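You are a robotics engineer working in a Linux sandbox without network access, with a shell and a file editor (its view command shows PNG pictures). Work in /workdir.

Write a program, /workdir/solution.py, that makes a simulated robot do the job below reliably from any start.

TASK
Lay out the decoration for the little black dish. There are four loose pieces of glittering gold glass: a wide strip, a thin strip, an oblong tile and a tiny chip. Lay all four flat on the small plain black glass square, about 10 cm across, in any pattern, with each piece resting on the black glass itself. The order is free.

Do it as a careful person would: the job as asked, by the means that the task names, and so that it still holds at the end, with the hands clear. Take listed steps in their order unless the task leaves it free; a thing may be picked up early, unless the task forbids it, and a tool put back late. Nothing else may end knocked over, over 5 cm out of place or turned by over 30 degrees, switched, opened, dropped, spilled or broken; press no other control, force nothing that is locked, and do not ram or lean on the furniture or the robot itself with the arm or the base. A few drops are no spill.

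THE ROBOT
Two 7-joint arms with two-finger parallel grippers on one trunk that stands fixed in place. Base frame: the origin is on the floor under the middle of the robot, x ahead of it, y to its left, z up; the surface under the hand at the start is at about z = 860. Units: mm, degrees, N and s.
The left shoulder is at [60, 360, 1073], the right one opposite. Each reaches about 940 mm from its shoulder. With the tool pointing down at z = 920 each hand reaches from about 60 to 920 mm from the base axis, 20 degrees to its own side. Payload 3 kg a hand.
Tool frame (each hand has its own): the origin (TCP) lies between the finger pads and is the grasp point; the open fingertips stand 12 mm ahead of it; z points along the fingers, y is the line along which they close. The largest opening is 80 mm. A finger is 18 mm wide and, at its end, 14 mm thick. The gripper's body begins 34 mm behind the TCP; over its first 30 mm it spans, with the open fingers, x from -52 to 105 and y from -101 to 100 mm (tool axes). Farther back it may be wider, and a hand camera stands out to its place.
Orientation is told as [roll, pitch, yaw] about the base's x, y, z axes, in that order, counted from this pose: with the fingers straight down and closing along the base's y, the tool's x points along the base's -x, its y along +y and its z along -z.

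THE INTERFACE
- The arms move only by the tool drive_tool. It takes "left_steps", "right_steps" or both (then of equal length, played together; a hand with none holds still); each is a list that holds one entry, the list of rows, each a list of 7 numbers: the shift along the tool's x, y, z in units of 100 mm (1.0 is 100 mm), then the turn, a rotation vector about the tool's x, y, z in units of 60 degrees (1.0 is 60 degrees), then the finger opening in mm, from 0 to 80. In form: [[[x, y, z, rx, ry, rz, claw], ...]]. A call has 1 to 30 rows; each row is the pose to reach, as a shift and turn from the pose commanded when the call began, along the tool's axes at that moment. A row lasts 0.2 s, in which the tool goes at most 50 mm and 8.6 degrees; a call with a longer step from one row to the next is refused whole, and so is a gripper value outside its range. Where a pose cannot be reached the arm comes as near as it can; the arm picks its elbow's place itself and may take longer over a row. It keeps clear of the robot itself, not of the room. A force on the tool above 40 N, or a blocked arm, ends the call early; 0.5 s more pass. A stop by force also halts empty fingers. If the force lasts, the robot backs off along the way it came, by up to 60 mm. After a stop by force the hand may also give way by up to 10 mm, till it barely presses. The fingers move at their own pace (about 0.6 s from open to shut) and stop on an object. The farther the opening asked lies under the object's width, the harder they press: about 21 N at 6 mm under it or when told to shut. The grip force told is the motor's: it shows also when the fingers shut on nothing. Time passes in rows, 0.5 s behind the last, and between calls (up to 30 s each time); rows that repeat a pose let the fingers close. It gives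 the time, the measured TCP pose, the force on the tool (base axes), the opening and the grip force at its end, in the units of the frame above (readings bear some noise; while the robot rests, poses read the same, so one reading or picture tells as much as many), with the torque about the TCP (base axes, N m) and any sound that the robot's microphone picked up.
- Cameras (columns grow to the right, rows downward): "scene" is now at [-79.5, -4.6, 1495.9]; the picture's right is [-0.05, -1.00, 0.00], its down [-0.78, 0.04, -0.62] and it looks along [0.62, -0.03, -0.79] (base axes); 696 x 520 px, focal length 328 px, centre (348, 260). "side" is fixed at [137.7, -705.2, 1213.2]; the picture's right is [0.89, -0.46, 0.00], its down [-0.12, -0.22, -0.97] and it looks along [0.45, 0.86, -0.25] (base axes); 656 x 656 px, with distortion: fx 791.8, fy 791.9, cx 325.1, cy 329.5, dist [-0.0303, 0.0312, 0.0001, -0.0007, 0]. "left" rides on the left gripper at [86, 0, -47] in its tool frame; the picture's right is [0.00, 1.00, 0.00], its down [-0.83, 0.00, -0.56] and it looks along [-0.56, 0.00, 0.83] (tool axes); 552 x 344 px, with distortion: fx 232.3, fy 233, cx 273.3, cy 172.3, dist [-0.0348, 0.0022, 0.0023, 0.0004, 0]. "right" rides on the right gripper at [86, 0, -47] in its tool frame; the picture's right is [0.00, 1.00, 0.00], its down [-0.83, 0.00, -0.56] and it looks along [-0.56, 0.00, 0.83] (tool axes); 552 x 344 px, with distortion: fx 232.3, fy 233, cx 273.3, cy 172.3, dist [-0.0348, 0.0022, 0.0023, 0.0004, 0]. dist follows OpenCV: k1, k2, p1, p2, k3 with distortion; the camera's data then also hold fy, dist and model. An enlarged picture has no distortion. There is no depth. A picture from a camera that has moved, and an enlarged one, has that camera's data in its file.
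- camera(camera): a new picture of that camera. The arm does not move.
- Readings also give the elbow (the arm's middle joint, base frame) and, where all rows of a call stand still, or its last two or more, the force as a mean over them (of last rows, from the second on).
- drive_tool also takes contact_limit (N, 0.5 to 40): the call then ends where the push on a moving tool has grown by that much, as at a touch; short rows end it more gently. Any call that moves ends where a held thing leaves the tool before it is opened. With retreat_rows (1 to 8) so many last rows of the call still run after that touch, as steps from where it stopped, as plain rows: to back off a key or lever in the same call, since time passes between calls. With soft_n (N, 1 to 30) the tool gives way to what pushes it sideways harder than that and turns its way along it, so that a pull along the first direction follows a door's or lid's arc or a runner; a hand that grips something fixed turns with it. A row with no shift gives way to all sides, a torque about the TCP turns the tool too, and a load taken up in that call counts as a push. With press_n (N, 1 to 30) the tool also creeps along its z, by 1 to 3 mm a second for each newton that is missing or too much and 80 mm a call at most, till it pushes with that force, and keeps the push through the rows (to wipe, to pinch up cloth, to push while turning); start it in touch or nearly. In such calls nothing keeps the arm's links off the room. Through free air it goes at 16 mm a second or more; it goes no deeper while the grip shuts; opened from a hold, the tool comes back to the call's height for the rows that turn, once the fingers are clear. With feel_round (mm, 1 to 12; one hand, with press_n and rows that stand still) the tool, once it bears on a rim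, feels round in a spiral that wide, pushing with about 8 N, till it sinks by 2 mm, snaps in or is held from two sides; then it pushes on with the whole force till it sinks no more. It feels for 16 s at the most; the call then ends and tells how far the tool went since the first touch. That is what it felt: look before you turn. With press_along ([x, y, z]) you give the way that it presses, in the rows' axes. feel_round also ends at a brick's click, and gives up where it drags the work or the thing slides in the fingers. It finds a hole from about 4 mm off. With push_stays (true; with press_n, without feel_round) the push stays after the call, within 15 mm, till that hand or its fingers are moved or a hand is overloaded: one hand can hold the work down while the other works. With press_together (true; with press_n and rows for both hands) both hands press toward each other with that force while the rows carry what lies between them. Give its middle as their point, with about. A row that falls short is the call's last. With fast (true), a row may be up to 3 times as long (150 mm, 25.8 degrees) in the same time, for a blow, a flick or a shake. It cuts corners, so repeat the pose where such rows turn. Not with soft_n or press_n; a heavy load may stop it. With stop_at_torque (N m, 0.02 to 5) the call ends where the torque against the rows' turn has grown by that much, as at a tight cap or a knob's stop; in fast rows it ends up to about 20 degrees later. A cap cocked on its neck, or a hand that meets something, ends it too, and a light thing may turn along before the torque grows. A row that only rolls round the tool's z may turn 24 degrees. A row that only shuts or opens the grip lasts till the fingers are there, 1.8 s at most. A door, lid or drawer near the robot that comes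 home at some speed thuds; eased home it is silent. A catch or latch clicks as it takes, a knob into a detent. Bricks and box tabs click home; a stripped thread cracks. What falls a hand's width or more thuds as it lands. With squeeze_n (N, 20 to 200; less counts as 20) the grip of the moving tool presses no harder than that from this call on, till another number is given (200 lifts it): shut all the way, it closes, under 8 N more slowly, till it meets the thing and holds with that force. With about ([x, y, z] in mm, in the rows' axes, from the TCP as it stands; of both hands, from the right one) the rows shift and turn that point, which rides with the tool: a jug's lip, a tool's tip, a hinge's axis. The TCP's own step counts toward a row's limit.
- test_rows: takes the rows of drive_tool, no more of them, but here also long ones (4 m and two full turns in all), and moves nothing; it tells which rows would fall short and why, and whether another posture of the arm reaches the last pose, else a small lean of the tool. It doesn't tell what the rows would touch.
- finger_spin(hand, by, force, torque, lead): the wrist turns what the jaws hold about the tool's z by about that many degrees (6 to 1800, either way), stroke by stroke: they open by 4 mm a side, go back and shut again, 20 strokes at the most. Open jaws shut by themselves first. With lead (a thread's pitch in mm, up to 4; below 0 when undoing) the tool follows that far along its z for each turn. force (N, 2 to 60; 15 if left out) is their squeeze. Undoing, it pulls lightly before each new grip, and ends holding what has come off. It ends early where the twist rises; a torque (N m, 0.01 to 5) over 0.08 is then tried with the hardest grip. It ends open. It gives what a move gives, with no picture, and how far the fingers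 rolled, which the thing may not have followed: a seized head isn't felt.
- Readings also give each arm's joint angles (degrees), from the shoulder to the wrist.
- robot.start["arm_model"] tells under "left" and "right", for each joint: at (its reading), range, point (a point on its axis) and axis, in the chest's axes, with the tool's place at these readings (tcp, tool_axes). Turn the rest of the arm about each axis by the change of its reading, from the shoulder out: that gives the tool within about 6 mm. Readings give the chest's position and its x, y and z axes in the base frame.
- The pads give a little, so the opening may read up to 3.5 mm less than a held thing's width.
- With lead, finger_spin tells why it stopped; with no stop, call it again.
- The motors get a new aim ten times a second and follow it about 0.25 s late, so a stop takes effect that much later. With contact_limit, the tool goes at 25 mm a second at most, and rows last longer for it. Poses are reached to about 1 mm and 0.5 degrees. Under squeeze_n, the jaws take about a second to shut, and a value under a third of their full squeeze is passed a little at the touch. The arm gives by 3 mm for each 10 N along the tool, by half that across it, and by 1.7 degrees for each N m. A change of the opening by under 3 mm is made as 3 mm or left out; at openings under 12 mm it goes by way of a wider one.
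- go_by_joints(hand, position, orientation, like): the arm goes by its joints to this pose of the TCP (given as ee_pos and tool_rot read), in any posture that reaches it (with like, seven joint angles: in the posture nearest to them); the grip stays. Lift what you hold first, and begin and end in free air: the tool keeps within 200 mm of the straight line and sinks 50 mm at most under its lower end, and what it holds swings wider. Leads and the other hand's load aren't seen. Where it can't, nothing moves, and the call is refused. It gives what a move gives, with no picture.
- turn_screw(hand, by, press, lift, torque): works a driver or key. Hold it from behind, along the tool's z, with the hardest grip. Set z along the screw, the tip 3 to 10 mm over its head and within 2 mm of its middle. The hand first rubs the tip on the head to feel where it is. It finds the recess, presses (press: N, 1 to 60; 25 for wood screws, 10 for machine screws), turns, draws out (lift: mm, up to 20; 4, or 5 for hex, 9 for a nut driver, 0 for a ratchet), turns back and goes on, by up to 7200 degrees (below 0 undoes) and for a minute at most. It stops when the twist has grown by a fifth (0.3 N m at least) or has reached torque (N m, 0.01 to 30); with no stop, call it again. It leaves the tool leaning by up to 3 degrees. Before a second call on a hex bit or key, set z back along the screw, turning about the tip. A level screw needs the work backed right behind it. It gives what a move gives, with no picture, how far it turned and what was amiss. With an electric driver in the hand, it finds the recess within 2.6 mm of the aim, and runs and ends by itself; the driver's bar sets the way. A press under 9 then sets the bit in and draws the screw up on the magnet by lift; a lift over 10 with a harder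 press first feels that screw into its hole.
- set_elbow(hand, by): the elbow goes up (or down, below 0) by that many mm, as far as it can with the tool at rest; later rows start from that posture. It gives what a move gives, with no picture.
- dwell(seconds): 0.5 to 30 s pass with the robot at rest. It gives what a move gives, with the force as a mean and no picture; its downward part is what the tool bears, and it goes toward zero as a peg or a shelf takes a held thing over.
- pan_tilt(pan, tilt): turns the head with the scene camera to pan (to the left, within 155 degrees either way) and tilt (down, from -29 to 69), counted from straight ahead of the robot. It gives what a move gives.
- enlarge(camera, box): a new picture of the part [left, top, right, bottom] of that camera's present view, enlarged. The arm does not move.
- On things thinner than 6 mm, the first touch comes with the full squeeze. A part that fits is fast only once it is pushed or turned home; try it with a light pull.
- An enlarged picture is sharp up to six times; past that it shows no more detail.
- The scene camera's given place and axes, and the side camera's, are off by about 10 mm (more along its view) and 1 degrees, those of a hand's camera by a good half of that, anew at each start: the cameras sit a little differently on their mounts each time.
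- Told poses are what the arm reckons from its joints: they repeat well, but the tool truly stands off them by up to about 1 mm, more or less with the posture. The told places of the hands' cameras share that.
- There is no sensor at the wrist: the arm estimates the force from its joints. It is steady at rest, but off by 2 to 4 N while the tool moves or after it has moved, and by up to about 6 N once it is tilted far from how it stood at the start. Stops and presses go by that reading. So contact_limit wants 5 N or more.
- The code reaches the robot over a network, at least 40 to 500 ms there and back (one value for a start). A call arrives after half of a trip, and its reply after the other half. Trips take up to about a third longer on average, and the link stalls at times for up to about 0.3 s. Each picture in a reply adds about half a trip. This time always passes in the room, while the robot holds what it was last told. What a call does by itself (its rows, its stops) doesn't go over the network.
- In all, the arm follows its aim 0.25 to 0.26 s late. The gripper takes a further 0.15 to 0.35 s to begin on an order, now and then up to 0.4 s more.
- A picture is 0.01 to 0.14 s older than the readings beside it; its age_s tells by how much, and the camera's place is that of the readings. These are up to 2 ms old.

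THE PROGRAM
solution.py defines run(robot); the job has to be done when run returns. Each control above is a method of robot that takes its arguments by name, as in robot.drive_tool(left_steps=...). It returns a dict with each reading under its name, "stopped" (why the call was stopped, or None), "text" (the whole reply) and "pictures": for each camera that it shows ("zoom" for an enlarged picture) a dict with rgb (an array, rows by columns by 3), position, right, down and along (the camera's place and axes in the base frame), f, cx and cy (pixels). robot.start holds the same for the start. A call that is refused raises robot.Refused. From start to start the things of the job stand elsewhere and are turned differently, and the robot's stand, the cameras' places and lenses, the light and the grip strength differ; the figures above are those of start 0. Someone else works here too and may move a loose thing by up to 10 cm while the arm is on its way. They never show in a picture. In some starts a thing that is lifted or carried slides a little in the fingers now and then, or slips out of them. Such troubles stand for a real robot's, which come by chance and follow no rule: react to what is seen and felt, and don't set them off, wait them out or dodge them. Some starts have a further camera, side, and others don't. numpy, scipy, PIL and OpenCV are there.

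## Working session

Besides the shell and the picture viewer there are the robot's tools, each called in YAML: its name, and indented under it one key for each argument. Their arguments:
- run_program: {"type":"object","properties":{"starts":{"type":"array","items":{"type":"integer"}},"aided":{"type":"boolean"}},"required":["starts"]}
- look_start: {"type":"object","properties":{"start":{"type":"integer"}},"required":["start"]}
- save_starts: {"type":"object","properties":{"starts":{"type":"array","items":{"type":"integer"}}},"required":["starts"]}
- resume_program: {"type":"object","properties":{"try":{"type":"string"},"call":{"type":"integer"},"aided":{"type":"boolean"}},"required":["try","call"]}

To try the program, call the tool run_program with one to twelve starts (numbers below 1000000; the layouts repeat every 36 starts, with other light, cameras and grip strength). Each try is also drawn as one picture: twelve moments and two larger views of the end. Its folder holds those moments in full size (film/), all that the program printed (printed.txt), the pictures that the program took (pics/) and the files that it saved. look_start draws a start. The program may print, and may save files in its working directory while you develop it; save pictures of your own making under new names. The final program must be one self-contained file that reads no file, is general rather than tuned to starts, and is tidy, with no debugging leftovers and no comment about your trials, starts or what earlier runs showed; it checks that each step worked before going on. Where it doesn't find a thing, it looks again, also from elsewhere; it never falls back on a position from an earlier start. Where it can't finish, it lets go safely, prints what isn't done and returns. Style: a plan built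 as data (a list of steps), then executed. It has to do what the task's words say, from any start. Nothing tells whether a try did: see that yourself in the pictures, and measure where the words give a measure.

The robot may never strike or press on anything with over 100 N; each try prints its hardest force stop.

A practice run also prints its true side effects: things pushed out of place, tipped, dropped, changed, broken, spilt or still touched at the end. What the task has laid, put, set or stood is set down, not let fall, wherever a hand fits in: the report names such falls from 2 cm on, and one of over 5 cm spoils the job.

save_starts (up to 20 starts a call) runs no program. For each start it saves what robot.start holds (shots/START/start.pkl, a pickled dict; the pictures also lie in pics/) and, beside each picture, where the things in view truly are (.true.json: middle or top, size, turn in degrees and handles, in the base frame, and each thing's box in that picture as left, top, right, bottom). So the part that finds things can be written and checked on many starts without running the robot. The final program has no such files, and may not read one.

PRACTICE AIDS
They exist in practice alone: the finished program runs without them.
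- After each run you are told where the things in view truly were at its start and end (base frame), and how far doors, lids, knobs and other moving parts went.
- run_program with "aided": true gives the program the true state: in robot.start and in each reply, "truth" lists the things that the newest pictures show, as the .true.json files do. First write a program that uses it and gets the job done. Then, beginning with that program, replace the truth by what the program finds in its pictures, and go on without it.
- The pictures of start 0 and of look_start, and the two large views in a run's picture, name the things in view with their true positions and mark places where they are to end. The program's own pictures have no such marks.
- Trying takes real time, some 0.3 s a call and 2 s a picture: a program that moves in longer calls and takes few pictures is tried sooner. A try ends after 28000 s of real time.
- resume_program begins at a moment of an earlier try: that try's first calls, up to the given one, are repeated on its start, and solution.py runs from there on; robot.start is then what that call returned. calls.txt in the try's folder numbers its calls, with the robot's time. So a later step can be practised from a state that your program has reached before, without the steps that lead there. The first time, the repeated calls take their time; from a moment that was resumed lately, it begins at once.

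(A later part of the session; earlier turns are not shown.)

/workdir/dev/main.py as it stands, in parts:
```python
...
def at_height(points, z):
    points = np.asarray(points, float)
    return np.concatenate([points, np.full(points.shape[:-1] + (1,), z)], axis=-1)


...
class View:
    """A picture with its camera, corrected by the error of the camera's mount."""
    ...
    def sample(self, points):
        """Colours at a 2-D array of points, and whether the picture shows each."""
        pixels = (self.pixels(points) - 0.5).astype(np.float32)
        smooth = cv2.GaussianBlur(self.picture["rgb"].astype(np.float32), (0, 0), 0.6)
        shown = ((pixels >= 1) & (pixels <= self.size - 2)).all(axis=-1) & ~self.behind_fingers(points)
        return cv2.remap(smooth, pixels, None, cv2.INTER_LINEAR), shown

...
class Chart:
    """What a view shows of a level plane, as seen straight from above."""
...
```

```bash
cd /workdir && sed -n 420,900p dev/main.py; echo ------; cat dev/recorder.py
```

```text
def held_offset(view, grip, tcp, expected):
    """How far ahead of the TCP, along the yaw, the middle of the held piece shows; None if it doesn't."""
    frame = Rect(tcp[:2], grip.yaw, 0, 0)
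    along = np.arange(-75, 75, 0.5)
    points = frame.world(grid(along, np.linspace(-0.25, 0.25, 5) * grip.span))
    rgb, shown = view.sample(at_height(points, tcp[2] - TIP + GLASS))
    red, blue = rgb[..., 0].mean(axis=0), rgb[..., 2].mean(axis=0)
    gold = np.where(shown.any(axis=0), np.where(red - blue > 0.45 * red + 4, 1.0, -1.0), 0.0)

    def score(offset):
        beyond = np.abs(along - offset) - grip.depth / 2
        return gold[beyond < 0].sum() - gold[(beyond > 0) & (beyond < 3)].sum() - 0.1 * abs(offset - expected)

    reach = grip.depth / 2 + FINGER_WIDTH / 2
    offset = max(np.arange(-reach, reach, 0.5), key=score)
    return offset if (gold[np.abs(along - offset) < grip.depth / 2] > 0).mean() > 0.4 else None


# ------------------------------------------------- choosing grips and places

class Ground:
    """What lies around a piece, from several views: glare shows in one, a thing in all."""

    def __init__(self, views, rect, top):
        charts = [Chart(view, rect.centre, rect.length / 2 + 35, top, 0.5) for view in views]
        self.chart, self.rect = charts[0], rect
        own = rect.outside(self.chart.places) < 1.5
        levels = np.min([np.where(c.shown, 1 + c.pale.astype(int) - c.blue, 3) for c in charts], axis=0)
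        self.levels = np.where(levels == 3, 0, levels)
        others = np.any([chart.gold for chart in charts], axis=0) & ~own
        self.to_gold = self.chart.distance_to(solid(others, 3))
        beside = rect.outside(self.chart.places) > 3
        self.to_step = [self.chart.distance_to(solid((self.levels > level) & beside, 5)) for level in range(3)]

    def clearances(self, grip):
        """The fingers' room to other gold glass, and to ground higher than the piece lies on."""
        near = Rect(grip.centre, grip.yaw, FINGER_WIDTH, grip.span + 12).samples()
        near = near[self.rect.outside(near) > 3]
        level = int(np.percentile(self.chart.read(self.levels, near), 35))
        points = np.vstack([finger.samples() for finger in grip.fingers()])
        return self.chart.read(self.to_gold, points).min(), self.chart.read(self.to_step[level], points).min()


def solid(mask, cells):
    """The mask without specks and hairlines."""
    return cv2.morphologyEx(mask.astype(np.uint8), cv2.MORPH_OPEN, np.ones((cells, cells))).astype(bool)


def choose_grip(rect, ground, failed, arm):
    """The most central pinch across the piece for which the fingers have room."""
    options = []
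    for turn, span, depth in ((0, rect.width, rect.length), (90, rect.length, rect.width)):
        limit = abs(depth - FINGER_WIDTH) / 2 + 1
        for shift, gap in product(np.linspace(-limit, limit, 2 * int(limit / 1.5) + 3), (5.0, 3.5)):
            centre = rect.centre + shift * heading(rect.angle + turn)
            grip = Grip(centre, arm.easy_yaw(centre, rect.angle + turn), span, depth,
                        min(span + 2 * gap, WIDEST_OPENING))
            to_gold, to_step = ground.clearances(grip)
            cost = (3 * abs(shift) / limit + 0.08 * (span - rect.width) + 0.01 * turn + (5 - gap)
                    + 4 * shortfall(to_gold, 4) ** 2 + 1.5 * shortfall(to_step, 3.5) ** 2
                    + 25 * sum(grip.is_near(other) for other in failed)
                    + shortfall(FULL_REACH - 15, arm.reach(centre)))
            options.append((cost, grip))
    return min(options, key=lambda option: option[0])[1]


def choose_place(piece, grip, offset, square, others, arm):
    """The grip's pose that puts the piece in its slot, or as near to it as there is room."""
    turn = 0 if grip.span == piece.width else 90
    steps = np.arange(-72, 73, 4.0)
    shifts = sorted(grid(steps, steps).reshape(-1, 2), key=np.linalg.norm)
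    best_cost, best = np.inf, None
    for shift, extra in product(shifts, (0, 90)):
        cost = 0.1 * np.linalg.norm(shift)
        if cost > best_cost:
            break
        rect = Rect(square.world(piece.slot[:2] + shift), square.angle + piece.slot[2] + extra,
                    piece.length, piece.width)
        margin = rect.margin_in(square)
        if margin < 4:
            continue
        yaw = arm.easy_yaw(rect.centre, rect.angle + turn)
        pose = replace(grip, centre=rect.centre - offset * heading(yaw), yaw=yaw)
        to_piece = min((rect.gap_to(other) for other in others), default=np.inf)
        to_fingers = min((finger.gap_to(other) for other in others for finger in pose.fingers()), default=np.inf)
        cost += (extra / 30 + 0.3 * shortfall(margin, 10) ** 2 + 0.5 * shortfall(to_piece, 8) ** 2
                 + 2 * shortfall(to_fingers, 3) ** 2 + shortfall(FULL_REACH - 5, arm.reach(pose.centre)))
        if cost < best_cost:
            best_cost, best = cost, pose
    return best


# ------------------------------------------------------------------ the arms

class Link:
    """Passes calls to the robot and keeps its newest readings."""

    def __init__(self, robot):
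        self.robot, self.readings = robot, dict(robot.start)

    def call(self, control, **arguments):
        try:
            reply = getattr(self.robot, control)(**arguments)
        except self.robot.Refused as refusal:
            raise Setback(f"{control} was refused: {refusal}") from refusal
        self.readings.update(reply)
        return reply

    def picture(self, camera, box=None):
        if box is None:
            return self.call("camera", camera=camera)["pictures"][camera]
        return self.call("enlarge", camera=camera, box=box)["pictures"]["zoom"]


class Arm:
    """One arm, its fingers always pointing straight down, and its camera."""

    def __init__(self, link, side):
        self.link, self.side = link, side
        self.shoulder = np.array(SHOULDERS[side])
        self.claw = WIDEST_OPENING
        self.mount, self.calibrated = np.zeros(6), False
        self.lens = link.readings["pictures"][side]
        self.lens_in_tool = {axis: self.lens[axis] @ self.axes for axis in ("right", "down", "along")}
        self.lens_offset = (self.lens["position"] - self.position) @ self.axes

    @property
    def position(self):
        return np.array(self.link.readings[f"{self.side}_ee_pos"], float)

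    @property
    def axes(self):
        return Rotation.from_euler("xyz", self.link.readings[f"{self.side}_tool_rot"], degrees=True).as_matrix() @ TOOL_DOWN

    @property
    def yaw(self):
        bearing = self.bearing(self.position[:2])
        return bearing + wrap(self.link.readings[f"{self.side}_tool_rot"][2] - bearing)

    @property
    def opening(self):
        return self.link.readings[f"{self.side}_opening"]

    def reach(self, place):
        return distance(place, self.shoulder)

    def bearing(self, place):
        x, y = place - self.shoulder
        return float(np.degrees(np.arctan2(y, x)))

    def easy_yaw(self, place, angle):
        """Of the two yaws along this angle, the one that twists the wrist least."""
        return self.bearing(place) + wrap(angle - self.bearing(place), 180)

    def drive(self, shifts, turns, **options):
        rows = [[*(np.asarray(shift) @ self.axes / 100).tolist(), *(np.asarray(turn) / 60).tolist(), float(self.claw)]
                for shift, turn in zip(shifts, turns)]
        return self.link.call("drive_tool", **{f"{self.side}_steps": [rows]}, **options)["stopped"]

    def move(self, place=None, z=None, yaw=None, pace=40.0):
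        """Goes straight to a pose, pace mm a row, and checks that it got there."""
        start, start_yaw = self.position, self.yaw
        goal = np.append(start[:2] if place is None else place, start[2] if z is None else z)
        yaw = start_yaw if yaw is None else yaw
        if abs(yaw - start_yaw) > 170:
            self.move((start + goal)[:2] / 2, (start + goal)[2] / 2, (start_yaw + yaw) / 2, pace)
            return self.move(goal[:2], goal[2], yaw, pace)
        count = min(29, 1 + int(max(distance(start, goal) / pace, abs(yaw - start_yaw) / 7.5)))
        shares = [row / count for row in range(1, count + 1)] + [1.0]
        level = Rotation.from_euler("z", yaw, degrees=True).as_matrix() @ TOOL_DOWN
        turn = Rotation.from_matrix(self.axes.T @ level).as_rotvec(degrees=True)
        stopped = self.drive([share * (goal - start) for share in shares], [share * turn for share in shares])
        if stopped or distance(self.position, goal) > 8:
            raise Setback(f"the {self.side} hand did not get to {goal.round()}: {stopped or 'out of reach'}")

    def travel(self, place, z, yaw):
        """Moves the empty hand: up first, then over, then down."""
        cruise = max(z, LOOK_Z) if distance(place, self.position[:2]) > 150 else max(z, HOVER_Z)
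        if self.position[2] < min(cruise, LOOK_Z) - 10:
            self.move(z=min(cruise, LOOK_Z), pace=25)
        self.move(place, cruise, yaw)
        if z < cruise:
            self.move(place, z, yaw, pace=25)

    def aim(self, target, turn, lag, z):
        """Puts the camera lag mm short of a target, as far as the arm reaches."""
        yaw = self.bearing(target) + turn
        place = target + (self.lens_offset[0] - lag) * heading(yaw)
        place = self.shoulder + (place - self.shoulder) * min(1.0, LOOK_REACH / self.reach(place))
        self.travel(place, z, yaw)

    def park(self):
        place = np.array(PARKING[self.side])
        if distance(self.position, [*place, PARK_Z]) > 20:
            self.travel(place, PARK_Z, self.bearing(place))

    def set_claw(self, opening):
        self.claw = opening
        self.drive(np.zeros((3, 3)), np.zeros((3, 3)))

    def touch_down(self, surface):
        """Lowers the hand till it touches; gives the fingertips' height. An early stop is felt again."""
        for limit in (5, 6, 7):
            fall = self.position[2] - TIP - (surface - 7)
            depths = np.linspace(0, fall, int(np.clip(fall, 2, 30)) + 1)[1:]
            stopped = self.drive(np.outer(depths, [0, 0, -1]), np.zeros((len(depths), 3)), contact_limit=limit)
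            if not stopped:
                raise Setback("the fingers found no surface")
            if self.position[2] - TIP < surface + 1.2:
                break
        return self.position[2] - TIP

    def look(self, area=None, z=PIECE_TOP):
        """A view from the hand, enlarged to an area of the bench if one is given."""
        box = None
        if area is not None:
            pose = {axis: self.axes @ way for axis, way in self.lens_in_tool.items()}
            whole = View({**self.lens, **pose, "position": self.position + self.axes @ self.lens_offset}, self.mount)
            box = whole.box_around(at_height(area.samples(10), z))
        picture = self.link.picture(self.side, box)
        return View(picture, self.mount, (self.position, self.axes, self.opening))


# ------------------------------------------------------------------- the job

class Job:
    """What is known about the bench, and the steps that the plan is made of."""

    def __init__(self, robot):
        self.link = Link(robot)
        self.arms = [Arm(self.link, side) for side in ("left", "right")]
        self.arm = self.arms[0]  # the arm at work; the other one is parked
        self.setbacks = 0
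        self.square, self.square_lost = None, True
        self.leads = {piece: [] for piece in PIECES}  # where to look for each piece first
        self.on_square = {}  # pieces seen on or at the square, and where
        self.set_on_square = set()  # pieces whose last move was a set-down there
        self.laid = set()  # those of them that were seen to lie well
        self.failed_grips = []
        # The piece being worked on.
        self.piece = None
        self.sighting = None  # a view from above, and the piece's outline in it
        self.top = PIECE_TOP
        self.stopover = None  # where it is passed on, if no arm reaches both it and the square
        self.grip, self.holding = None, False
        self.offset = 0.0  # of its middle from the TCP, along the yaw

    # Arms and head.

    def take(self, arm):
        for other in self.arms:
            if other is not arm:
                other.park()
        self.arm = arm
        return arm

    def take_arm_for(self, place, also):
        """Takes the arm that suits a place and, if it can be, a second place."""
        def strain(arm):
            reaches = [arm.reach(place), arm.reach(also)]
            stretch = max(shortfall(min(reaches), EASY_REACH[0]), shortfall(EASY_REACH[1], max(reaches)))
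            return (stretch - 40 * arm.calibrated + 10 * min(shortfall(FULL_REACH - 15, reaches[1]), 30)
                    + 100 * shortfall(FULL_REACH - 10, reaches[0]))

        return self.take(min(self.arms, key=strain))

    def park(self):
        self.arm.park()
        self.take(self.arm)

    def head_view(self):
        self.park()
        self.link.call("pan_tilt", pan=10.0 * self.variation, tilt=46.0)
        return View(self.link.picture("scene"))

    @property
    def variation(self):
        """Changes with each setback, so that a new try looks from elsewhere."""
        return (0, 1, -1)[self.setbacks % 3]

    def head_charts(self, step):
        """Charts of the work area from the head: the whole of it, then enlarged parts."""
        whole = self.head_view()
        yield Chart(whole, AREA_CENTRE, AREA_HALF, PIECE_TOP, step)
        half = AREA_HALF / (2, 3)
        for index in product((1, -1), (0, -2, 2)):
            part = Rect(AREA_CENTRE + half * index, 0, *(2 * half)).grown(70)
            box = whole.box_around(at_height(part.samples(100), PIECE_TOP))
            if box is not None:
                self.park()
                yield Chart(View(self.link.picture("scene", box)), part.centre, part.half, PIECE_TOP, step)

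    def hand_chart(self, place, step):
        """A chart of the wider surroundings of a place, from a hand held high."""
        arm = self.take_arm_for(place, place if self.square is None else self.square.centre)
        arm.aim(place, 35 * self.variation, 140, SEARCH_Z)
        return Chart(arm.look(Rect(place, arm.yaw, 300, 300)), place, 170, PIECE_TOP, step)

    # The square.

    def note_square(self, square):
        if self.square is not None:
            self.on_square = {piece: rect.moved_with(self.square, square) for piece, rect in self.on_square.items()}
        self.square, self.square_lost = square, False

    def find_square(self):
        if not self.square_lost:
            return
        for chart in chain(self.head_charts(3.0), (self.hand_chart(place, 2.0) for place in SEARCH_GRID)):
            square = match_square(chart)
            if square is not None:
                old = (self.square or square).angle
                return self.note_square(replace(square, angle=old + wrap(square.angle - old, 90)))
        raise Setback("the black square is not to be seen")

    def sight_square(self, turn, lag, z):
        """Looks at the square with the empty hand, and searches for it anew if it has gone."""
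        arm = self.arm
        for _ in range(4):
            self.find_square()
            self.take(arm).aim(self.square.centre, turn, lag, z)
            view = arm.look(self.square.grown(30), SQUARE_TOP)
            square = measure_square(view, self.square, 40)
            if square is None:
                self.square_lost = True
                continue
            shift = distance(square.centre, self.square.centre)
            self.note_square(square)
            if shift < 20:
                return view, square
        raise Setback("the black square does not show clearly from the hand")

    def calibrate(self):
        """Finds how the working arm's camera truly sits on its hand."""
        self.arm.claw = WIDEST_OPENING
        sightings = [self.sight_square(turn + 15 * self.variation, lag, z) for turn, lag, z in CALIBRATION_VIEWS]
        mount, square, worst = solve_mount(sightings)
        if worst > 1.0:
            raise Setback("the views of the square do not agree")
        self.arm.mount, self.arm.calibrated = mount, True
        self.note_square(square)

    def inspect(self):
        """Sees which of the pieces that were set down lie whole on the square, clear of each other."""
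        found = {}
        for turn, lag, z in INSPECTION_VIEWS:
            view, square = self.sight_square(turn, lag, z)
            found = {**find_pieces(Chart(view, square.centre, 90, PIECE_TOP, 0.5)), **found}
            if self.set_on_square <= set(found):
                break
        self.on_square = found
        self.leads.update({piece: [rect.centre] for piece, rect in found.items()})
        self.laid = {piece for piece in self.set_on_square & set(found)
                     if found[piece].margin_in(self.square) > 2
                     and all(found[piece].gap_to(found[other]) > 0.5 for other in found if other != piece)}

    # Finding a piece.

    def sight_pieces(self, place, half):
        """Looks down on a place with a calibrated camera and notes every piece seen there."""
        arm = self.take_arm_for(place, self.square.centre)
        if not arm.calibrated:
            self.calibrate()
        arm.aim(place, 40 * self.variation, max(half, 70), LOOK_Z)
        view = arm.look(Rect(place, arm.yaw, 2 * half, 2 * half))
        found = find_pieces(Chart(view, place, half + 25, PIECE_TOP, 0.5))
        self.leads.update({piece: [rect.centre] for piece, rect in found.items()})
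        return view, found

    def gold_places(self, leads):
        """Gold patches around the leads, then around what the head sees, then all over the bench."""
        from_head = (spot for chart in self.head_charts(1.5) for spot in gold_spots(chart))
        searched, seen = [], []
        for area in chain(leads, from_head, SEARCH_GRID):
            if self.in_reach(area, 60) and all(distance(area, other) > 70 for other in searched):
                searched.append(area)
                for spot in gold_spots(self.hand_chart(area, 1.0)):
                    known = seen + [self.on_square[piece].centre for piece in self.laid]
                    if self.in_reach(spot, 30) and all(distance(spot, other) > 12 for other in known):
                        seen.append(spot)
                        yield spot

    def in_reach(self, place, slack):
        return min(arm.reach(place) for arm in self.arms) < FULL_REACH + slack

    def likely_places(self):
        leads = self.leads[self.piece]
        yield from leads
        for spot in self.gold_places(leads):
            if self.piece in self.sight_pieces(spot, 85)[1]:
                yield self.leads[self.piece][0]

    def locate(self):
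        piece = self.piece
        for place in self.likely_places():
            view, found = self.sight_pieces(place, piece.length / 2 + 35)
            if piece in found:
                self.sighting = (view, found[piece])
                return
        raise Setback(f"the {piece.name} is not to be seen")

    def plan_route(self):
        """If the arm at the piece can't reach the square, finds free bench that both arms reach."""
        self.stopover = None
        if self.arm.reach(self.square.centre) > FULL_REACH - 10:
            chart = Chart(self.head_view(), AREA_CENTRE, AREA_HALF, SQUARE_TOP, 3.0)
            room = np.maximum(chart.distance_to(~chart.blue), chart.distance_to(~chart.dark))
            for arm in self.arms:
                room[np.linalg.norm(chart.places - arm.shoulder, axis=-1) > EASY_REACH[1]] = 0
            if room.max() < 70:
                raise Setback("there is no free place to pass the piece to the other hand")
            self.stopover = chart.places[np.unravel_index(room.argmax(), room.shape)]

    # Picking it up.

    def sight_from_grip(self, grip, rect):
        """Looks at the piece from over the grip; against glare also from behind and ahead of it."""
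        arm = self.arm
        arm.claw = grip.opening
        for back, z in ((0, HOVER_Z), (30, HOVER_Z + 5), (-15, HOVER_Z + 30)):
            if arm.reach(grip.centre - back * heading(grip.yaw)) > FULL_REACH:
                continue
            arm.travel(grip.centre - back * heading(grip.yaw), z, grip.yaw)
            view = arm.look(rect.grown(28))
            found = find_pieces(Chart(view, rect.centre, rect.length / 2 + 45, PIECE_TOP, 0.5))
            if self.piece in found:
                self.leads[self.piece] = [found[self.piece].centre]
                return view, found[self.piece]
        raise Setback(f"the {self.piece.name} does not show where it was")

    def approach(self):
        """Hovers over the best grip, measuring the piece and its height again from there."""
        view, rect = self.sighting
        views = [view]
        grip = choose_grip(rect, Ground(views, rect, PIECE_TOP), self.failed_grips, self.arm)
        for _ in range(3):
            sighting = self.sight_from_grip(grip, rect)
            measured = triangulate(self.sighting, sighting)
            if measured is None:
                raise Setback(f"the {self.piece.name} has moved")
            rect, self.top = measured
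            views.append(sighting[0])
            hover, grip = grip, choose_grip(rect, Ground(views, rect, self.top), self.failed_grips, self.arm)
            if grip.is_near(hover):
                break
        self.grip = grip
        self.offset = float((rect.centre - grip.centre) @ heading(grip.yaw))

    def pick(self):
        arm, grip = self.arm, self.grip
        self.failed_grips.append(grip)
        arm.claw = grip.opening
        arm.move(grip.centre, HOVER_Z - 10, grip.yaw, pace=15)
        arm.move(grip.centre, max(self.top, PIECE_TOP) + TIP + 6, grip.yaw, pace=8)
        if arm.touch_down(self.top - GLASS) > self.top - 0.8:
            raise Setback(f"a finger came down on something beside the {self.piece.name}")
        self.set_on_square.discard(self.piece)
        self.laid.discard(self.piece)
        self.on_square.pop(self.piece, None)
        arm.set_claw(0)
        self.check_hold()
        self.holding = True
        arm.move(z=max(CARRY_Z, arm.position[2] + 8), pace=4)
        self.measure_hold()
        self.failed_grips.pop()

    def check_hold(self):
        slack = 2.0 if self.piece.length - self.piece.width < 4 else 0.0
        if not max(self.grip.span - 3.5 - slack, 2.0) < self.arm.opening < self.grip.span + 1.5 + slack:
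            raise Setback(f"the fingers do not hold the {self.piece.name} by its edges")

    def held_place(self):
        return self.arm.position[:2] + self.offset * heading(self.arm.yaw)

    def measure_hold(self):
        """Checks that the piece is in the fingers and sees whether it has slid in them."""
        arm = self.arm
        self.check_hold()
        grip = replace(self.grip, yaw=arm.yaw)
        held = Rect(self.held_place(), grip.yaw, grip.depth, grip.span)
------


# ---- development recorder (not part of the final program)
_run = run
def run(robot):
    import pickle, traceback
    log=[]; state={'truth':{}}
    def note(reply):
        for t in reply.get('truth') or []:
            if 'dichroic' in t['name'] or 'black' in t['name'] or 'sheet' in t['name']:
                v=(t['centre'],t['yaw'],t['tilt']); old=state['truth'].get(t['name'])
                if old is not None and (distance(old[0],v[0])>1.5 or abs(wrap(old[1]-v[1]))>2 or abs(old[2]-v[2])>2): print('      TRUTH',t['name'],v)
                if old is None or distance(old[0],v[0])>1.5 or abs(wrap(old[1]-v[1]))>2 or abs(old[2]-v[2])>2: state['truth'][t['name']]=v
    note(robot.start)
    call=Link.call
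    def logged(self,control,**a):
        r=call(self,control,**a); n=len(log)+1
        log.append((control,a,{k:v for k,v in r.items() if k!='text'}))
        if control=='drive_tool':
            h='left' if 'left_steps' in a else 'right'
            print(f"  {n} t={r['time']} {h} {r[h+'_ee_pos']} {r[h+'_tool_rot']} op={r[h+'_opening']} F={r[h+'_force']}",'TOUCH' if 'contact_limit' in a else '',(r['stopped'] or '')[:150].replace('the force on the tool changed by as much as was asked; the commanded pose now lies on the row','felt')[:120])
        else: print(f'  {n} {control} {a}')
        note(r); return r
    Link.call=logged
    def fmt(v):
        if isinstance(v,Rect): return f'R({v.centre.round(1)},{v.angle:.1f})'
        if isinstance(v,Grip): return f'G({v.centre.round(1)},{v.yaw:.1f},span {v.span},open {v.opening})'
        if isinstance(v,Piece): return v.name
        if isinstance(v,dict): return '{'+', '.join(f'{fmt(k)}:{fmt(x)}' for k,x in v.items())+'}'
        if isinstance(v,(list,tuple)): return '('+', '.join(fmt(x) for x in v)+')'
        if isinstance(v,np.ndarray): return str(v.round(2))
        if isinstance(v,float): return f'{v:.2f}'
        return str(v)
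    G=globals(); calls=[]
    def trace(name):
        f=G[name]
        def g(*a):
            r=f(*a); print('    >',name,fmt(r))
            if name in ('held_offset',): calls.append((name,len(log),a[0].picture,a[0].hand,a[1].yaw,a[1].span,a[1].depth,a[2],a[3]))
            return r
        G[name]=g
    for name in ('find_pieces','measure_square','solve_mount','triangulate','held_offset','choose_grip','choose_place','gold_spots'): trace(name)
    try: _run(robot)
    except Exception: traceback.print_exc(); raise
    finally: pickle.dump({'log':log,'calls':calls},open('log.pkl','wb'))
```

```bash
cd /workdir && sed -n 893,1020p dev/main.py; ls runs runs/005* ; cat dev/heldpics.py; cat dev/offline1.py
```

```text
        return self.arm.position[:2] + self.offset * heading(self.arm.yaw)

    def measure_hold(self):
        """Checks that the piece is in the fingers and sees whether it has slid in them."""
        arm = self.arm
        self.check_hold()
        grip = replace(self.grip, yaw=arm.yaw)
        held = Rect(self.held_place(), grip.yaw, grip.depth, grip.span)
        view = arm.look(held.grown(20), arm.position[2] - TIP + GLASS)
        offset = held_offset(view, grip, arm.position, self.offset)
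        if offset is not None:
            self.offset = offset

    # Laying it down.

    def place_pose(self):
        return choose_place(self.piece, self.grip, self.offset, self.square, list(self.on_square.values()), self.arm)

    def carry(self):
        """Takes the piece low over to its place, following the square if that has been moved."""
        arm = self.arm
        if self.stopover is not None:
            arm.move(self.stopover, CARRY_Z, arm.bearing(self.stopover), pace=25)
            self.lower_and_release(BENCH)
            raise Setback(f"the {self.piece.name} is passed on to the other hand")
        pose = self.place_pose()
        for _ in range(4):
            if arm.reach(pose.centre) > FULL_REACH:
                raise Setback("the square is out of this arm's reach")
            arm.move(pose.centre, CARRY_Z, pose.yaw, pace=25)
            self.measure_hold()
            square = measure_square(arm.look(), self.square, 110)
            if square is None:
                arm.move(pose.centre - 90 * heading(pose.yaw), CARRY_Z + 5, pace=25)
                square = measure_square(arm.look(), self.square, 110)
            if square is None:
                self.square_lost = True
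                raise Setback("the black square is no longer where it was")
            self.note_square(square)
            pose = self.place_pose()
            if distance(pose.centre, arm.position[:2]) < 5 and abs(pose.yaw - arm.yaw) < 5:
                return arm.move(pose.centre, CARRY_Z - 4, pose.yaw, pace=8)
        raise Setback("the place on the square does not settle")

    def lower_and_release(self, surface):
        arm = self.arm
        arm.touch_down(surface)
        self.leads[self.piece] = [self.held_place()]
        self.holding = False
        arm.set_claw(self.grip.opening)
        arm.move(z=HOVER_Z, pace=8)

    def set_down(self):
        self.check_hold()
        self.lower_and_release(SQUARE_TOP)
        self.set_on_square.add(self.piece)

    def confirm(self):
        self.inspect()
        if self.piece not in self.laid:
            raise Setback(f"the {self.piece.name} does not lie free on the square")

    def recover(self):
        """After a setback: puts back what the hand holds, or notes where it was lost, and frees the hand."""
        arm = self.arm
        self.setbacks += 1
        if self.holding and arm.opening > 1.5:
            arm.move(z=CARRY_Z, pace=8)
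            arm.move(self.grip.centre, CARRY_Z, self.grip.yaw, pace=25)
            self.lower_and_release(self.top - GLASS)
        if self.holding:
            self.leads[self.piece] = [self.held_place()] + self.leads[self.piece]
            self.holding = False
        if arm.claw == 0:
            arm.set_claw(self.grip.opening)
        if arm.position[2] < HOVER_Z - 5:
            arm.move(z=HOVER_Z, pace=8)


# ------------------------------------------------------------------ the plan

@dataclass(frozen=True)
class Task:
    title: str
    steps: tuple
    piece: Piece = None


LAYING_STEPS = (Job.find_square, Job.locate, Job.plan_route, Job.approach,
                Job.pick, Job.carry, Job.set_down, Job.confirm)


def build_plan():
    """Every piece is laid; later rounds take up only what does not lie well by then."""
    laying = [Task(f"lay the {piece.name}", LAYING_STEPS, piece) for piece in PIECES]
    return laying * ROUNDS + [Task("take the hands away", (Job.park,))]


def attempt(job, task):
    """Runs a task's steps, and begins it anew after a setback."""
    job.piece = task.piece
    for _ in range(TRIES_PER_TASK):
        try:
            for step in task.steps:
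                step(job)
            print(f"done: {task.title}")
            return
        except Setback as setback:
            print(f"setback ({task.title}): {setback}")
        try:
            job.recover()
        except Setback as setback:
            print(f"setback (free the hand): {setback}")


def run(robot):
    job = Job(robot)
    for task in build_plan():
        if task.piece not in job.laid:
            attempt(job, task)
    missing = [piece.name for piece in PIECES if piece not in job.laid]
    print(f"not done: {', '.join(missing)}" if missing else "all four pieces lie flat on the black square")
runs:
003_start0
004_start0
005_start0
005_start1
005_start9

runs/005_start0:
calls.txt
film
film.png
log.pkl
pics
printed.txt
solution.py

runs/005_start1:
calls.txt
film
film.png
log.pkl
pics
printed.txt
solution.py

runs/005_start9:
calls.txt
film
film.png
log.pkl
pics
printed.txt
solution.py
import sys,pickle; sys.path.insert(0,'dev')
from main import *
ims=[]
for r in sys.argv[2:]:
    for c in pickle.load(open(f'runs/{r}/log.pkl','rb'))['calls'][:12]:
        im=cv2.resize(c[2]['rgb'],(345,217)); cv2.putText(im,f'{r[4:]} {c[1]} exp {c[8]:.1f}',(3,14),0,.5,(255,0,0),1); ims.append(im)
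while len(ims)%6: ims.append(ims[0]*0)
cv2.imwrite(sys.argv[1],np.vstack([np.hstack(ims[i:i+6]) for i in range(0,len(ims),6)])[:,:,::-1])
import sys,pickle,json,glob,time; sys.path.insert(0,'dev')
from main import *
P=pickle.load(open('runs/004_start0/P.pkl','rb'))
print(P['top0'].keys())
def V(n,m=np.zeros(6)):
    r=P[n]; pic=list(r['pictures'].values())[0]
    A=np.column_stack([pic[k] for k in ('right','down','along')]); B=np.array([[0,1,0],[-.8275,0,-.5615],[-.5615,0,.8275]]).T
    R=A@B.T; p=pic['position']-R@[86,0,-47.5]
    op={'sq':60,'en':80}.get(n[:2]) or PIECES[int(n[-1])].width+(9 if n[:3] in('top','hov','put') else -1.3)
    r['right_ee_pos']=p; r['right_tool_rot']=Rotation.from_matrix(R@TOOL_DOWN).as_euler('xyz',degrees=True)
    return View(pic,m,(p,R,op))
near=Rect(np.array([347.,111]),51,100,100)
S=[]
for k in range(4):
    t=time.time(); v=V(f'sq{k}'); s=measure_square(v,near,30); print(s,time.time()-t); S.append((v,s))
t=time.time(); m,s,w=solve_mount(S); print(m.round(2),s,w,time.time()-t)
for n in ['sq0','sq1','sq2','sq3','over0','over1','over2','over3','put0','put3','end']:
    t=time.time(); s=measure_square(V(n,m),near,110); print(n,s and (s.centre.round(1),round(s.angle,1)),round(time.time()-t,2))
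for i,c in enumerate([(647,-143),(675,15),(663,37),(663,17)]):
    out=[]
    for n in ('top','hover'):
        t=time.time(); v=V(f'{n}{i}',m); f=find_pieces(Chart(v,np.array(c,float),70,866,.5)); print(n,i,[(p.name,r.centre.round(1),round(r.angle,1)) for p,r in f.items()],round(time.time()-t,2))
        out.append((v,f.get(PIECES[i])))
    if all(o[1] for o in out): print('  tri',triangulate(*out))
    for n in ('lift','over'):
        V(f'{n}{i}'); r=P[f'{n}{i}']; p=PIECES[i]
        print('  held',held_offset(V(f'{n}{i}',m),Grip(None,r['right_tool_rot'][2],p.width,p.length,0),np.array(r['right_ee_pos']),0))
f=find_pieces(Chart(V('end',m),near.centre,90,866,.5)); print([(p.name,r.centre.round(1),round(r.angle,1)) for p,r in f.items()])
```

```bash
cd /workdir && grep -n -E "setback|done|find_pieces|triangulate|held_offset|TRUTH|solve_mount|gold_spots" runs/005_start9/printed.txt | cut -c1-220 | head -150
```

```text
7:    > gold_spots ([664.43 -96.42], [758.88  26.31], [290.18 465.59])
10:    > gold_spots ([ 664.92 -100.57], [754.31  25.57])
24:    > solve_mount ([-4.03  8.79  4.73  0.03  0.17 -0.28], R([464.7 -16.1],49.2), 0.09)
28:    > find_pieces {wide strip:R([675.7 -99.9],30.8)}
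31:    > find_pieces {wide strip:R([ 675.7 -100.1],30.7)}
35:    > find_pieces {wide strip:R([675.7 -99.7],30.7)}
36:    > triangulate (R([675.5 -99.9],30.7), 866.41)
43:      TRUTH wide dichroic glass strip ([676.0, -101.0, 876.0], -149.0, 1)
45:    > held_offset 0.00
48:      TRUTH wide dichroic glass strip ([487.0, -36.0, 876.0], -131.0, 1)
50:    > held_offset 0.00
55:      TRUTH wide dichroic glass strip ([487.0, -36.0, 873.0], -131.0, 1)
57:      TRUTH wide dichroic glass strip ([487.0, -37.0, 865.0], -131.0, 1)
64:    > find_pieces {wide strip:R([487.3 -35.6],49.7)}
65:done: lay the wide strip
70:    > gold_spots ([759.12  26.71], [483.02 -32.76], [290.16 466.66])
73:    > gold_spots ([768.48  24.07])
87:    > solve_mount ([ 2.31 -0.4  -8.82 -0.19 -0.21  0.1 ], R([465.1 -16.7],48.9), 0.13)
91:    > find_pieces {wide strip:R([775.3  14.9],45.0), oblong tile:R([763.2  37.1],58.1), tiny chip:R([762.7  17. ],171.0)}
94:    > gold_spots ([487.53 -37.01])
97:    > gold_spots ([221.42 297.12], [247.96 591.5 ])
100:setback (lay the thin strip): the right hand did not get to [ 222.  300. 1000.]: out of reach
104:    > gold_spots ([754.07  29.04], [480.36 -29.81], [287.5  482.25], [287.06 469.94])
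107:    > gold_spots ([770.02  25.42])
110:    > find_pieces {oblong tile:R([763.4  37.6],58.0), thin strip:R([776.3  15.9],44.9), tiny chip:R([763.6  16.7],168.0)}
113:    > find_pieces {oblong tile:R([763.2  37.3],57.9), thin strip:R([776.   15.4],45.0), tiny chip:R([763.6  16.5],171.0)}
117:    > find_pieces {thin strip:R([776.8  17.1],44.9), tiny chip:R([763.2  18.4],168.0)}
118:    > triangulate (R([775.1  15.4],44.9), 867.94)
125:      TRUTH thin dichroic glass strip ([775.0, 15.0, 876.0], 45.0, 0)
127:    > held_offset 29.50
130:      TRUTH thin dichroic glass strip ([628.0, -7.0, 877.0], -43.0, 1)
132:      TRUTH thin dichroic glass strip ([443.0, 7.0, 876.0], -131.0, 0)
134:    > held_offset 29.00
139:      TRUTH thin dichroic glass strip ([443.0, 4.0, 873.0], -131.0, 1)
141:      TRUTH thin dichroic glass strip ([444.0, 3.0, 865.0], -131.0, 0)
143:      TRUTH thin dichroic glass strip ([443.0, 4.0, 864.0], -131.0, 0)
149:    > find_pieces {wide strip:R([487.1 -36.2],49.3), thin strip:R([443.5   5.5],49.7)}
150:done: lay the thin strip
154:    > find_pieces {oblong tile:R([763.   37.3],58.6), tiny chip:R([763.4  16.5],168.0)}
158:    > find_pieces {oblong tile:R([763.1  37.4],57.8), tiny chip:R([763.1  17. ],168.0)}
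159:    > triangulate (R([763.   37.3],57.8), 866.20)
166:      TRUTH dichroic glass tile ([764.0, 37.0, 876.0], -122.0, 0)
168:    > held_offset -1.00
171:      TRUTH dichroic glass tile ([450.0, -31.0, 877.0], 140.0, 0)
173:    > held_offset 3.00
178:      TRUTH dichroic glass tile ([448.0, -30.0, 872.0], 140.0, 0)
180:      TRUTH dichroic glass tile ([448.0, -30.0, 865.0], 140.0, 0)
187:    > find_pieces {wide strip:R([487.4 -36.1],49.3), oblong tile:R([448.9 -29.4],-41.9), thin strip:R([443.7   5.6],49.7)}
188:done: lay the oblong tile
192:    > find_pieces {tiny chip:R([763.6  17.1],165.0)}
196:    > find_pieces {tiny chip:R([763.1  17.5],168.0)}
197:    > triangulate (R([764.2  17.1],168.0), 864.71)
204:      TRUTH small dichroic glass chip ([763.0, 17.0, 876.0], 165.0, 1)
206:    > held_offset 0.00
209:      TRUTH small dichroic glass chip ([478.0, 3.0, 877.0], 136.0, 1)
211:    > held_offset 12.50
216:      TRUTH small dichroic glass chip ([468.0, 11.0, 877.0], 136.0, 1)
218:    > held_offset 0.00
223:      TRUTH small dichroic glass chip ([477.0, 2.0, 876.0], 136.0, 1)
225:    > held_offset 13.00
230:      TRUTH small dichroic glass chip ([467.0, 11.0, 877.0], 136.0, 1)
232:    > held_offset 0.00
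236:setback (lay the tiny chip): the place on the square does not settle
239:      TRUTH small dichroic glass chip ([763.0, 18.0, 877.0], 166.0, 1)
241:      TRUTH small dichroic glass chip ([763.0, 18.0, 865.0], 166.0, 1)
249:    > find_pieces {tiny chip:R([763.1  18.6],168.0)}
253:    > find_pieces {tiny chip:R([763.2  18.8],165.0)}
254:    > triangulate (R([763.   18.9],165.0), 866.28)
261:      TRUTH small dichroic glass chip ([763.0, 19.0, 877.0], 164.0, 1)
263:    > held_offset -1.50
266:      TRUTH small dichroic glass chip ([476.0, 4.0, 877.0], 137.0, 1)
268:    > held_offset 10.00
273:      TRUTH small dichroic glass chip ([469.0, 11.0, 875.0], 137.0, 1)
275:    > held_offset -3.00
280:      TRUTH small dichroic glass chip ([477.0, 2.0, 877.0], 137.0, 1)
282:    > held_offset 9.50
287:      TRUTH small dichroic glass chip ([469.0, 11.0, 876.0], 137.0, 1)
289:    > held_offset -3.00
293:setback (lay the tiny chip): the place on the square does not settle
296:      TRUTH small dichroic glass chip ([759.0, 20.0, 877.0], 164.0, 1)
298:      TRUTH small dichroic glass chip ([759.0, 20.0, 865.0], 164.0, 1)
304:    > find_pieces {tiny chip:R([759.2  20.8],165.0)}
308:    > find_pieces {tiny chip:R([759.1  21.1],168.0)}
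309:    > triangulate (R([759.2  21.1],168.0), 865.90)
316:      TRUTH small dichroic glass chip ([759.0, 21.0, 876.0], 166.0, 1)
318:    > held_offset 1.00
321:      TRUTH small dichroic glass chip ([478.0, 2.0, 877.0], 137.0, 1)
323:    > held_offset 13.00
328:      TRUTH small dichroic glass chip ([468.0, 10.0, 876.0], 137.0, 1)
330:    > held_offset 0.50
335:      TRUTH small dichroic glass chip ([478.0, 2.0, 876.0], 137.0, 1)
337:    > held_offset 13.50
342:      TRUTH small dichroic glass chip ([468.0, 10.0, 877.0], 137.0, 1)
344:    > held_offset 1.00
348:setback (lay the tiny chip): the place on the square does not settle
351:      TRUTH small dichroic glass chip ([759.0, 22.0, 876.0], 166.0, 1)
353:      TRUTH small dichroic glass chip ([759.0, 21.0, 865.0], 166.0, 1)
359:    > find_pieces {tiny chip:R([759.7  21.7],165.0)}
363:    > find_pieces {tiny chip:R([759.   22.4],165.0)}
364:    > triangulate (R([760.7  21.9],165.0), 864.07)
372:      TRUTH small dichroic glass chip ([759.0, 22.0, 865.0], 162.0, 0)
374:      TRUTH small dichroic glass chip ([760.0, 22.0, 876.0], 162.0, 1)
376:    > held_offset 0.00
379:      TRUTH small dichroic glass chip ([478.0, 3.0, 876.0], 136.0, 1)
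381:    > held_offset 13.50
386:      TRUTH small dichroic glass chip ([467.0, 11.0, 877.0], 136.0, 0)
388:    > held_offset 0.00
393:      TRUTH small dichroic glass chip ([477.0, 2.0, 876.0], 136.0, 1)
395:    > held_offset 13.50
400:      TRUTH small dichroic glass chip ([468.0, 12.0, 877.0], 136.0, 1)
402:    > held_offset -0.50
406:setback (lay the tiny chip): the place on the square does not settle
409:      TRUTH small dichroic glass chip ([755.0, 22.0, 876.0], 163.0, 1)
411:      TRUTH small dichroic glass chip ([755.0, 22.0, 865.0], 163.0, 1)
419:    > find_pieces {tiny chip:R([754.9  22.7],165.0)}
423:    > find_pieces {tiny chip:R([754.6  22.5],159.0)}
424:    > triangulate (R([755.   22.4],159.0), 865.51)
430:      TRUTH small dichroic glass chip ([755.0, 21.0, 865.0], 156.0, 0)
432:      TRUTH small dichroic glass chip ([755.0, 22.0, 876.0], 156.0, 0)
434:    > held_offset 0.50
437:      TRUTH small dichroic glass chip ([478.0, 1.0, 875.0], 136.0, 1)
439:    > held_offset 13.50
444:      TRUTH small dichroic glass chip ([468.0, 10.0, 877.0], 136.0, 0)
446:    > held_offset 1.00
451:      TRUTH small dichroic glass chip ([477.0, 3.0, 877.0], 137.0, 0)
453:    > held_offset 13.00
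458:      TRUTH small dichroic glass chip ([469.0, 11.0, 876.0], 136.0, 1)
460:    > held_offset 0.50
464:setback (lay the tiny chip): the place on the square does not settle
467:      TRUTH small dichroic glass chip ([754.0, 21.0, 876.0], 156.0, 0)
469:      TRUTH small dichroic glass chip ([755.0, 21.0, 865.0], 157.0, 0)
475:    > find_pieces {tiny chip:R([754.8  21.4],156.0)}
479:    > find_pieces {tiny chip:R([754.8  21.6],156.0)}
480:    > triangulate (R([755.   21.6],156.0), 865.78)
487:      TRUTH small dichroic glass chip ([755.0, 22.0, 876.0], 155.0, 1)
489:    > held_offset 0.00
492:      TRUTH small dichroic glass chip ([478.0, 1.0, 877.0], 138.0, 1)
494:    > held_offset 12.50
499:      TRUTH small dichroic glass chip ([469.0, 11.0, 876.0], 138.0, 1)
501:      TRUTH small dichroic glass chip ([468.0, 10.0, 877.0], 138.0, 1)
502:    > held_offset 0.50
507:      TRUTH small dichroic glass chip ([478.0, 2.0, 876.0], 138.0, 1)
509:    > held_offset 13.00
514:      TRUTH small dichroic glass chip ([468.0, 10.0, 876.0], 137.0, 1)
516:    > held_offset 0.50
520:setback (lay the tiny chip): the place on the square does not settle
523:      TRUTH small dichroic glass chip ([754.0, 22.0, 876.0], 155.0, 1)
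525:      TRUTH small dichroic glass chip ([754.0, 22.0, 865.0], 155.0, 1)
531:    > find_pieces {tiny chip:R([754.1  22.5],153.0)}
535:    > find_pieces {tiny chip:R([753.8  22.9],156.0)}
```

```bash
cd /workdir && sed -n 84,93p runs/005_start9/printed.txt | cut -c1-200; cat > dev/dbg1.py <<'E'
import sys,pickle; sys.path.insert(0,'dev')
from main import *
L=pickle.load(open('runs/005_start9/log.pkl','rb'))['log']
ims=[]
for i,(c,a,r) in enumerate(L):
    if c=='enlarge' and 60<i<85: print(i+1,a,r['pictures']['zoom']['rgb'].shape, r['pictures']['zoom']['f'])
E
python3 dev/dbg1.py; ls runs/005_start9/pics | head -50
```

```text
  54 t=76.8 left [474.0, -15.1, 945.0] [0.2, -0.1, 32.4] op=80.1 F=[2.2, 0.2, 0.2]  
  55 enlarge {'camera': 'left', 'box': [88, 0, 401, 257]}
    > measure_square R([465.7 -15.6],50.1)
    > solve_mount ([ 2.31 -0.4  -8.82 -0.19 -0.21  0.1 ], R([465.1 -16.7],48.9), 0.13)
  56 t=78.4 left [473.9, -14.9, 1000.8] [0.2, -0.1, 32.4] op=80.1 F=[0.0, 0.1, 0.2]  
  57 t=80.9 left [746.7, 34.4, 999.2] [-0.2, -0.2, -25.4] op=80.1 F=[1.1, -1.2, 0.2]  
  58 enlarge {'camera': 'left', 'box': [159, 62, 385, 223]}
    > find_pieces {wide strip:R([775.3  14.9],45.0), oblong tile:R([763.2  37.1],58.1), tiny chip:R([762.7  17. ],171.0)}
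  59 t=83.8 left [442.8, 4.1, 1060.2] [-0.1, 0.1, -43.0] op=80.1 F=[0.4, 0.1, 0.5]  
  60 enlarge {'camera': 'left', 'box': [107, 10, 439, 237]}
62 {'camera': 'left', 'box': [107, 11, 438, 238]} (347, 552, 3) 343.4
69 {'camera': 'left', 'box': [107, 12, 438, 238]} (347, 552, 3) 345.1
71 {'camera': 'left', 'box': [136, 55, 365, 220]} (347, 552, 3) 478.9
73 {'camera': 'left', 'box': [143, 77, 324, 212]} (347, 552, 3) 588.0
75 {'camera': 'left', 'box': [207, 151, 333, 292]} (347, 552, 3) 568.3
81 {'camera': 'left', 'box': [209, 213, 328, 337]} (347, 552, 3) 638.4
84 {'camera': 'left', 'box': [210, 217, 328, 337]} (347, 552, 3) 659.6
000_left.json
000_left.png
000_right.json
000_right.png
000_scene.json
000_scene.png
000_side.json
000_side.png
005_scene.json
005_scene.png
007_scene.json
007_scene.png
009_zoom.json
009_zoom.png
012_zoom.json
012_zoom.png
014_zoom.json
014_zoom.png
017_zoom.json
017_zoom.png
020_zoom.json
020_zoom.png
024_zoom.json
024_zoom.png
026_zoom.json
026_zoom.png
029_zoom.json
029_zoom.png
036_zoom.json
036_zoom.png
039_zoom.json
039_zoom.png
040_right.json
040_right.png
048_zoom.json
048_zoom.png
053_scene.json
053_scene.png
055_zoom.json
055_zoom.png
058_zoom.json
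058_zoom.png
060_zoom.json
060_zoom.png
063_zoom.json
063_zoom.png
066_zoom.json
066_zoom.png
070_zoom.json
070_zoom.png
```

View /workdir/runs/005_start9/pics/058_zoom.png

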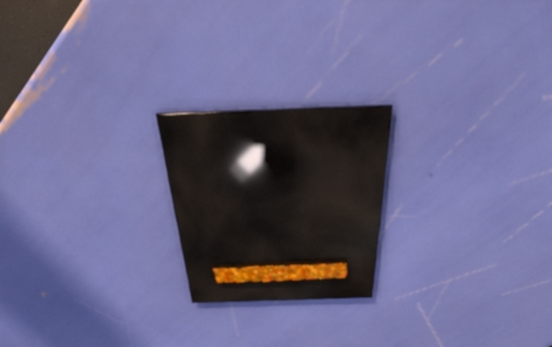

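View /workdir/runs/005_start9/pics/066_zoom.png

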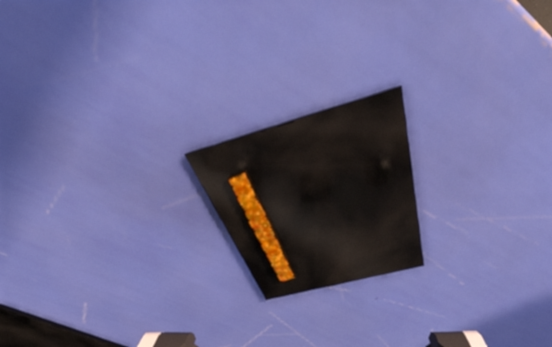

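```bash
cd /workdir && cat > dev/dbg1.py <<'E'
import sys,pickle; sys.path.insert(0,'dev')
from main import *
L=pickle.load(open('runs/005_start9/log.pkl','rb'))['log']
m=np.array([2.31,-0.4,-8.82,-0.19,-0.21,0.1])
rows=[]
for n in (58,71,73):
    pic=L[n-1][2]['pictures']['zoom']
    v=View(pic,m)
    ch=Chart(v,np.array([768.,22]),55,866,0.25)
    rgb,_=v.sample(at_height(ch.places,866))
    rows.append(np.hstack([cv2.resize(pic['rgb'],(700,441)),rgb.astype(np.uint8),np.dstack([ch.gold*255]*3).astype(np.uint8)]))
cv2.imwrite('view/thin9.png',np.vstack(rows)[:,:,::-1])
E
python3 dev/dbg1.py
```

```text
(no output)
```

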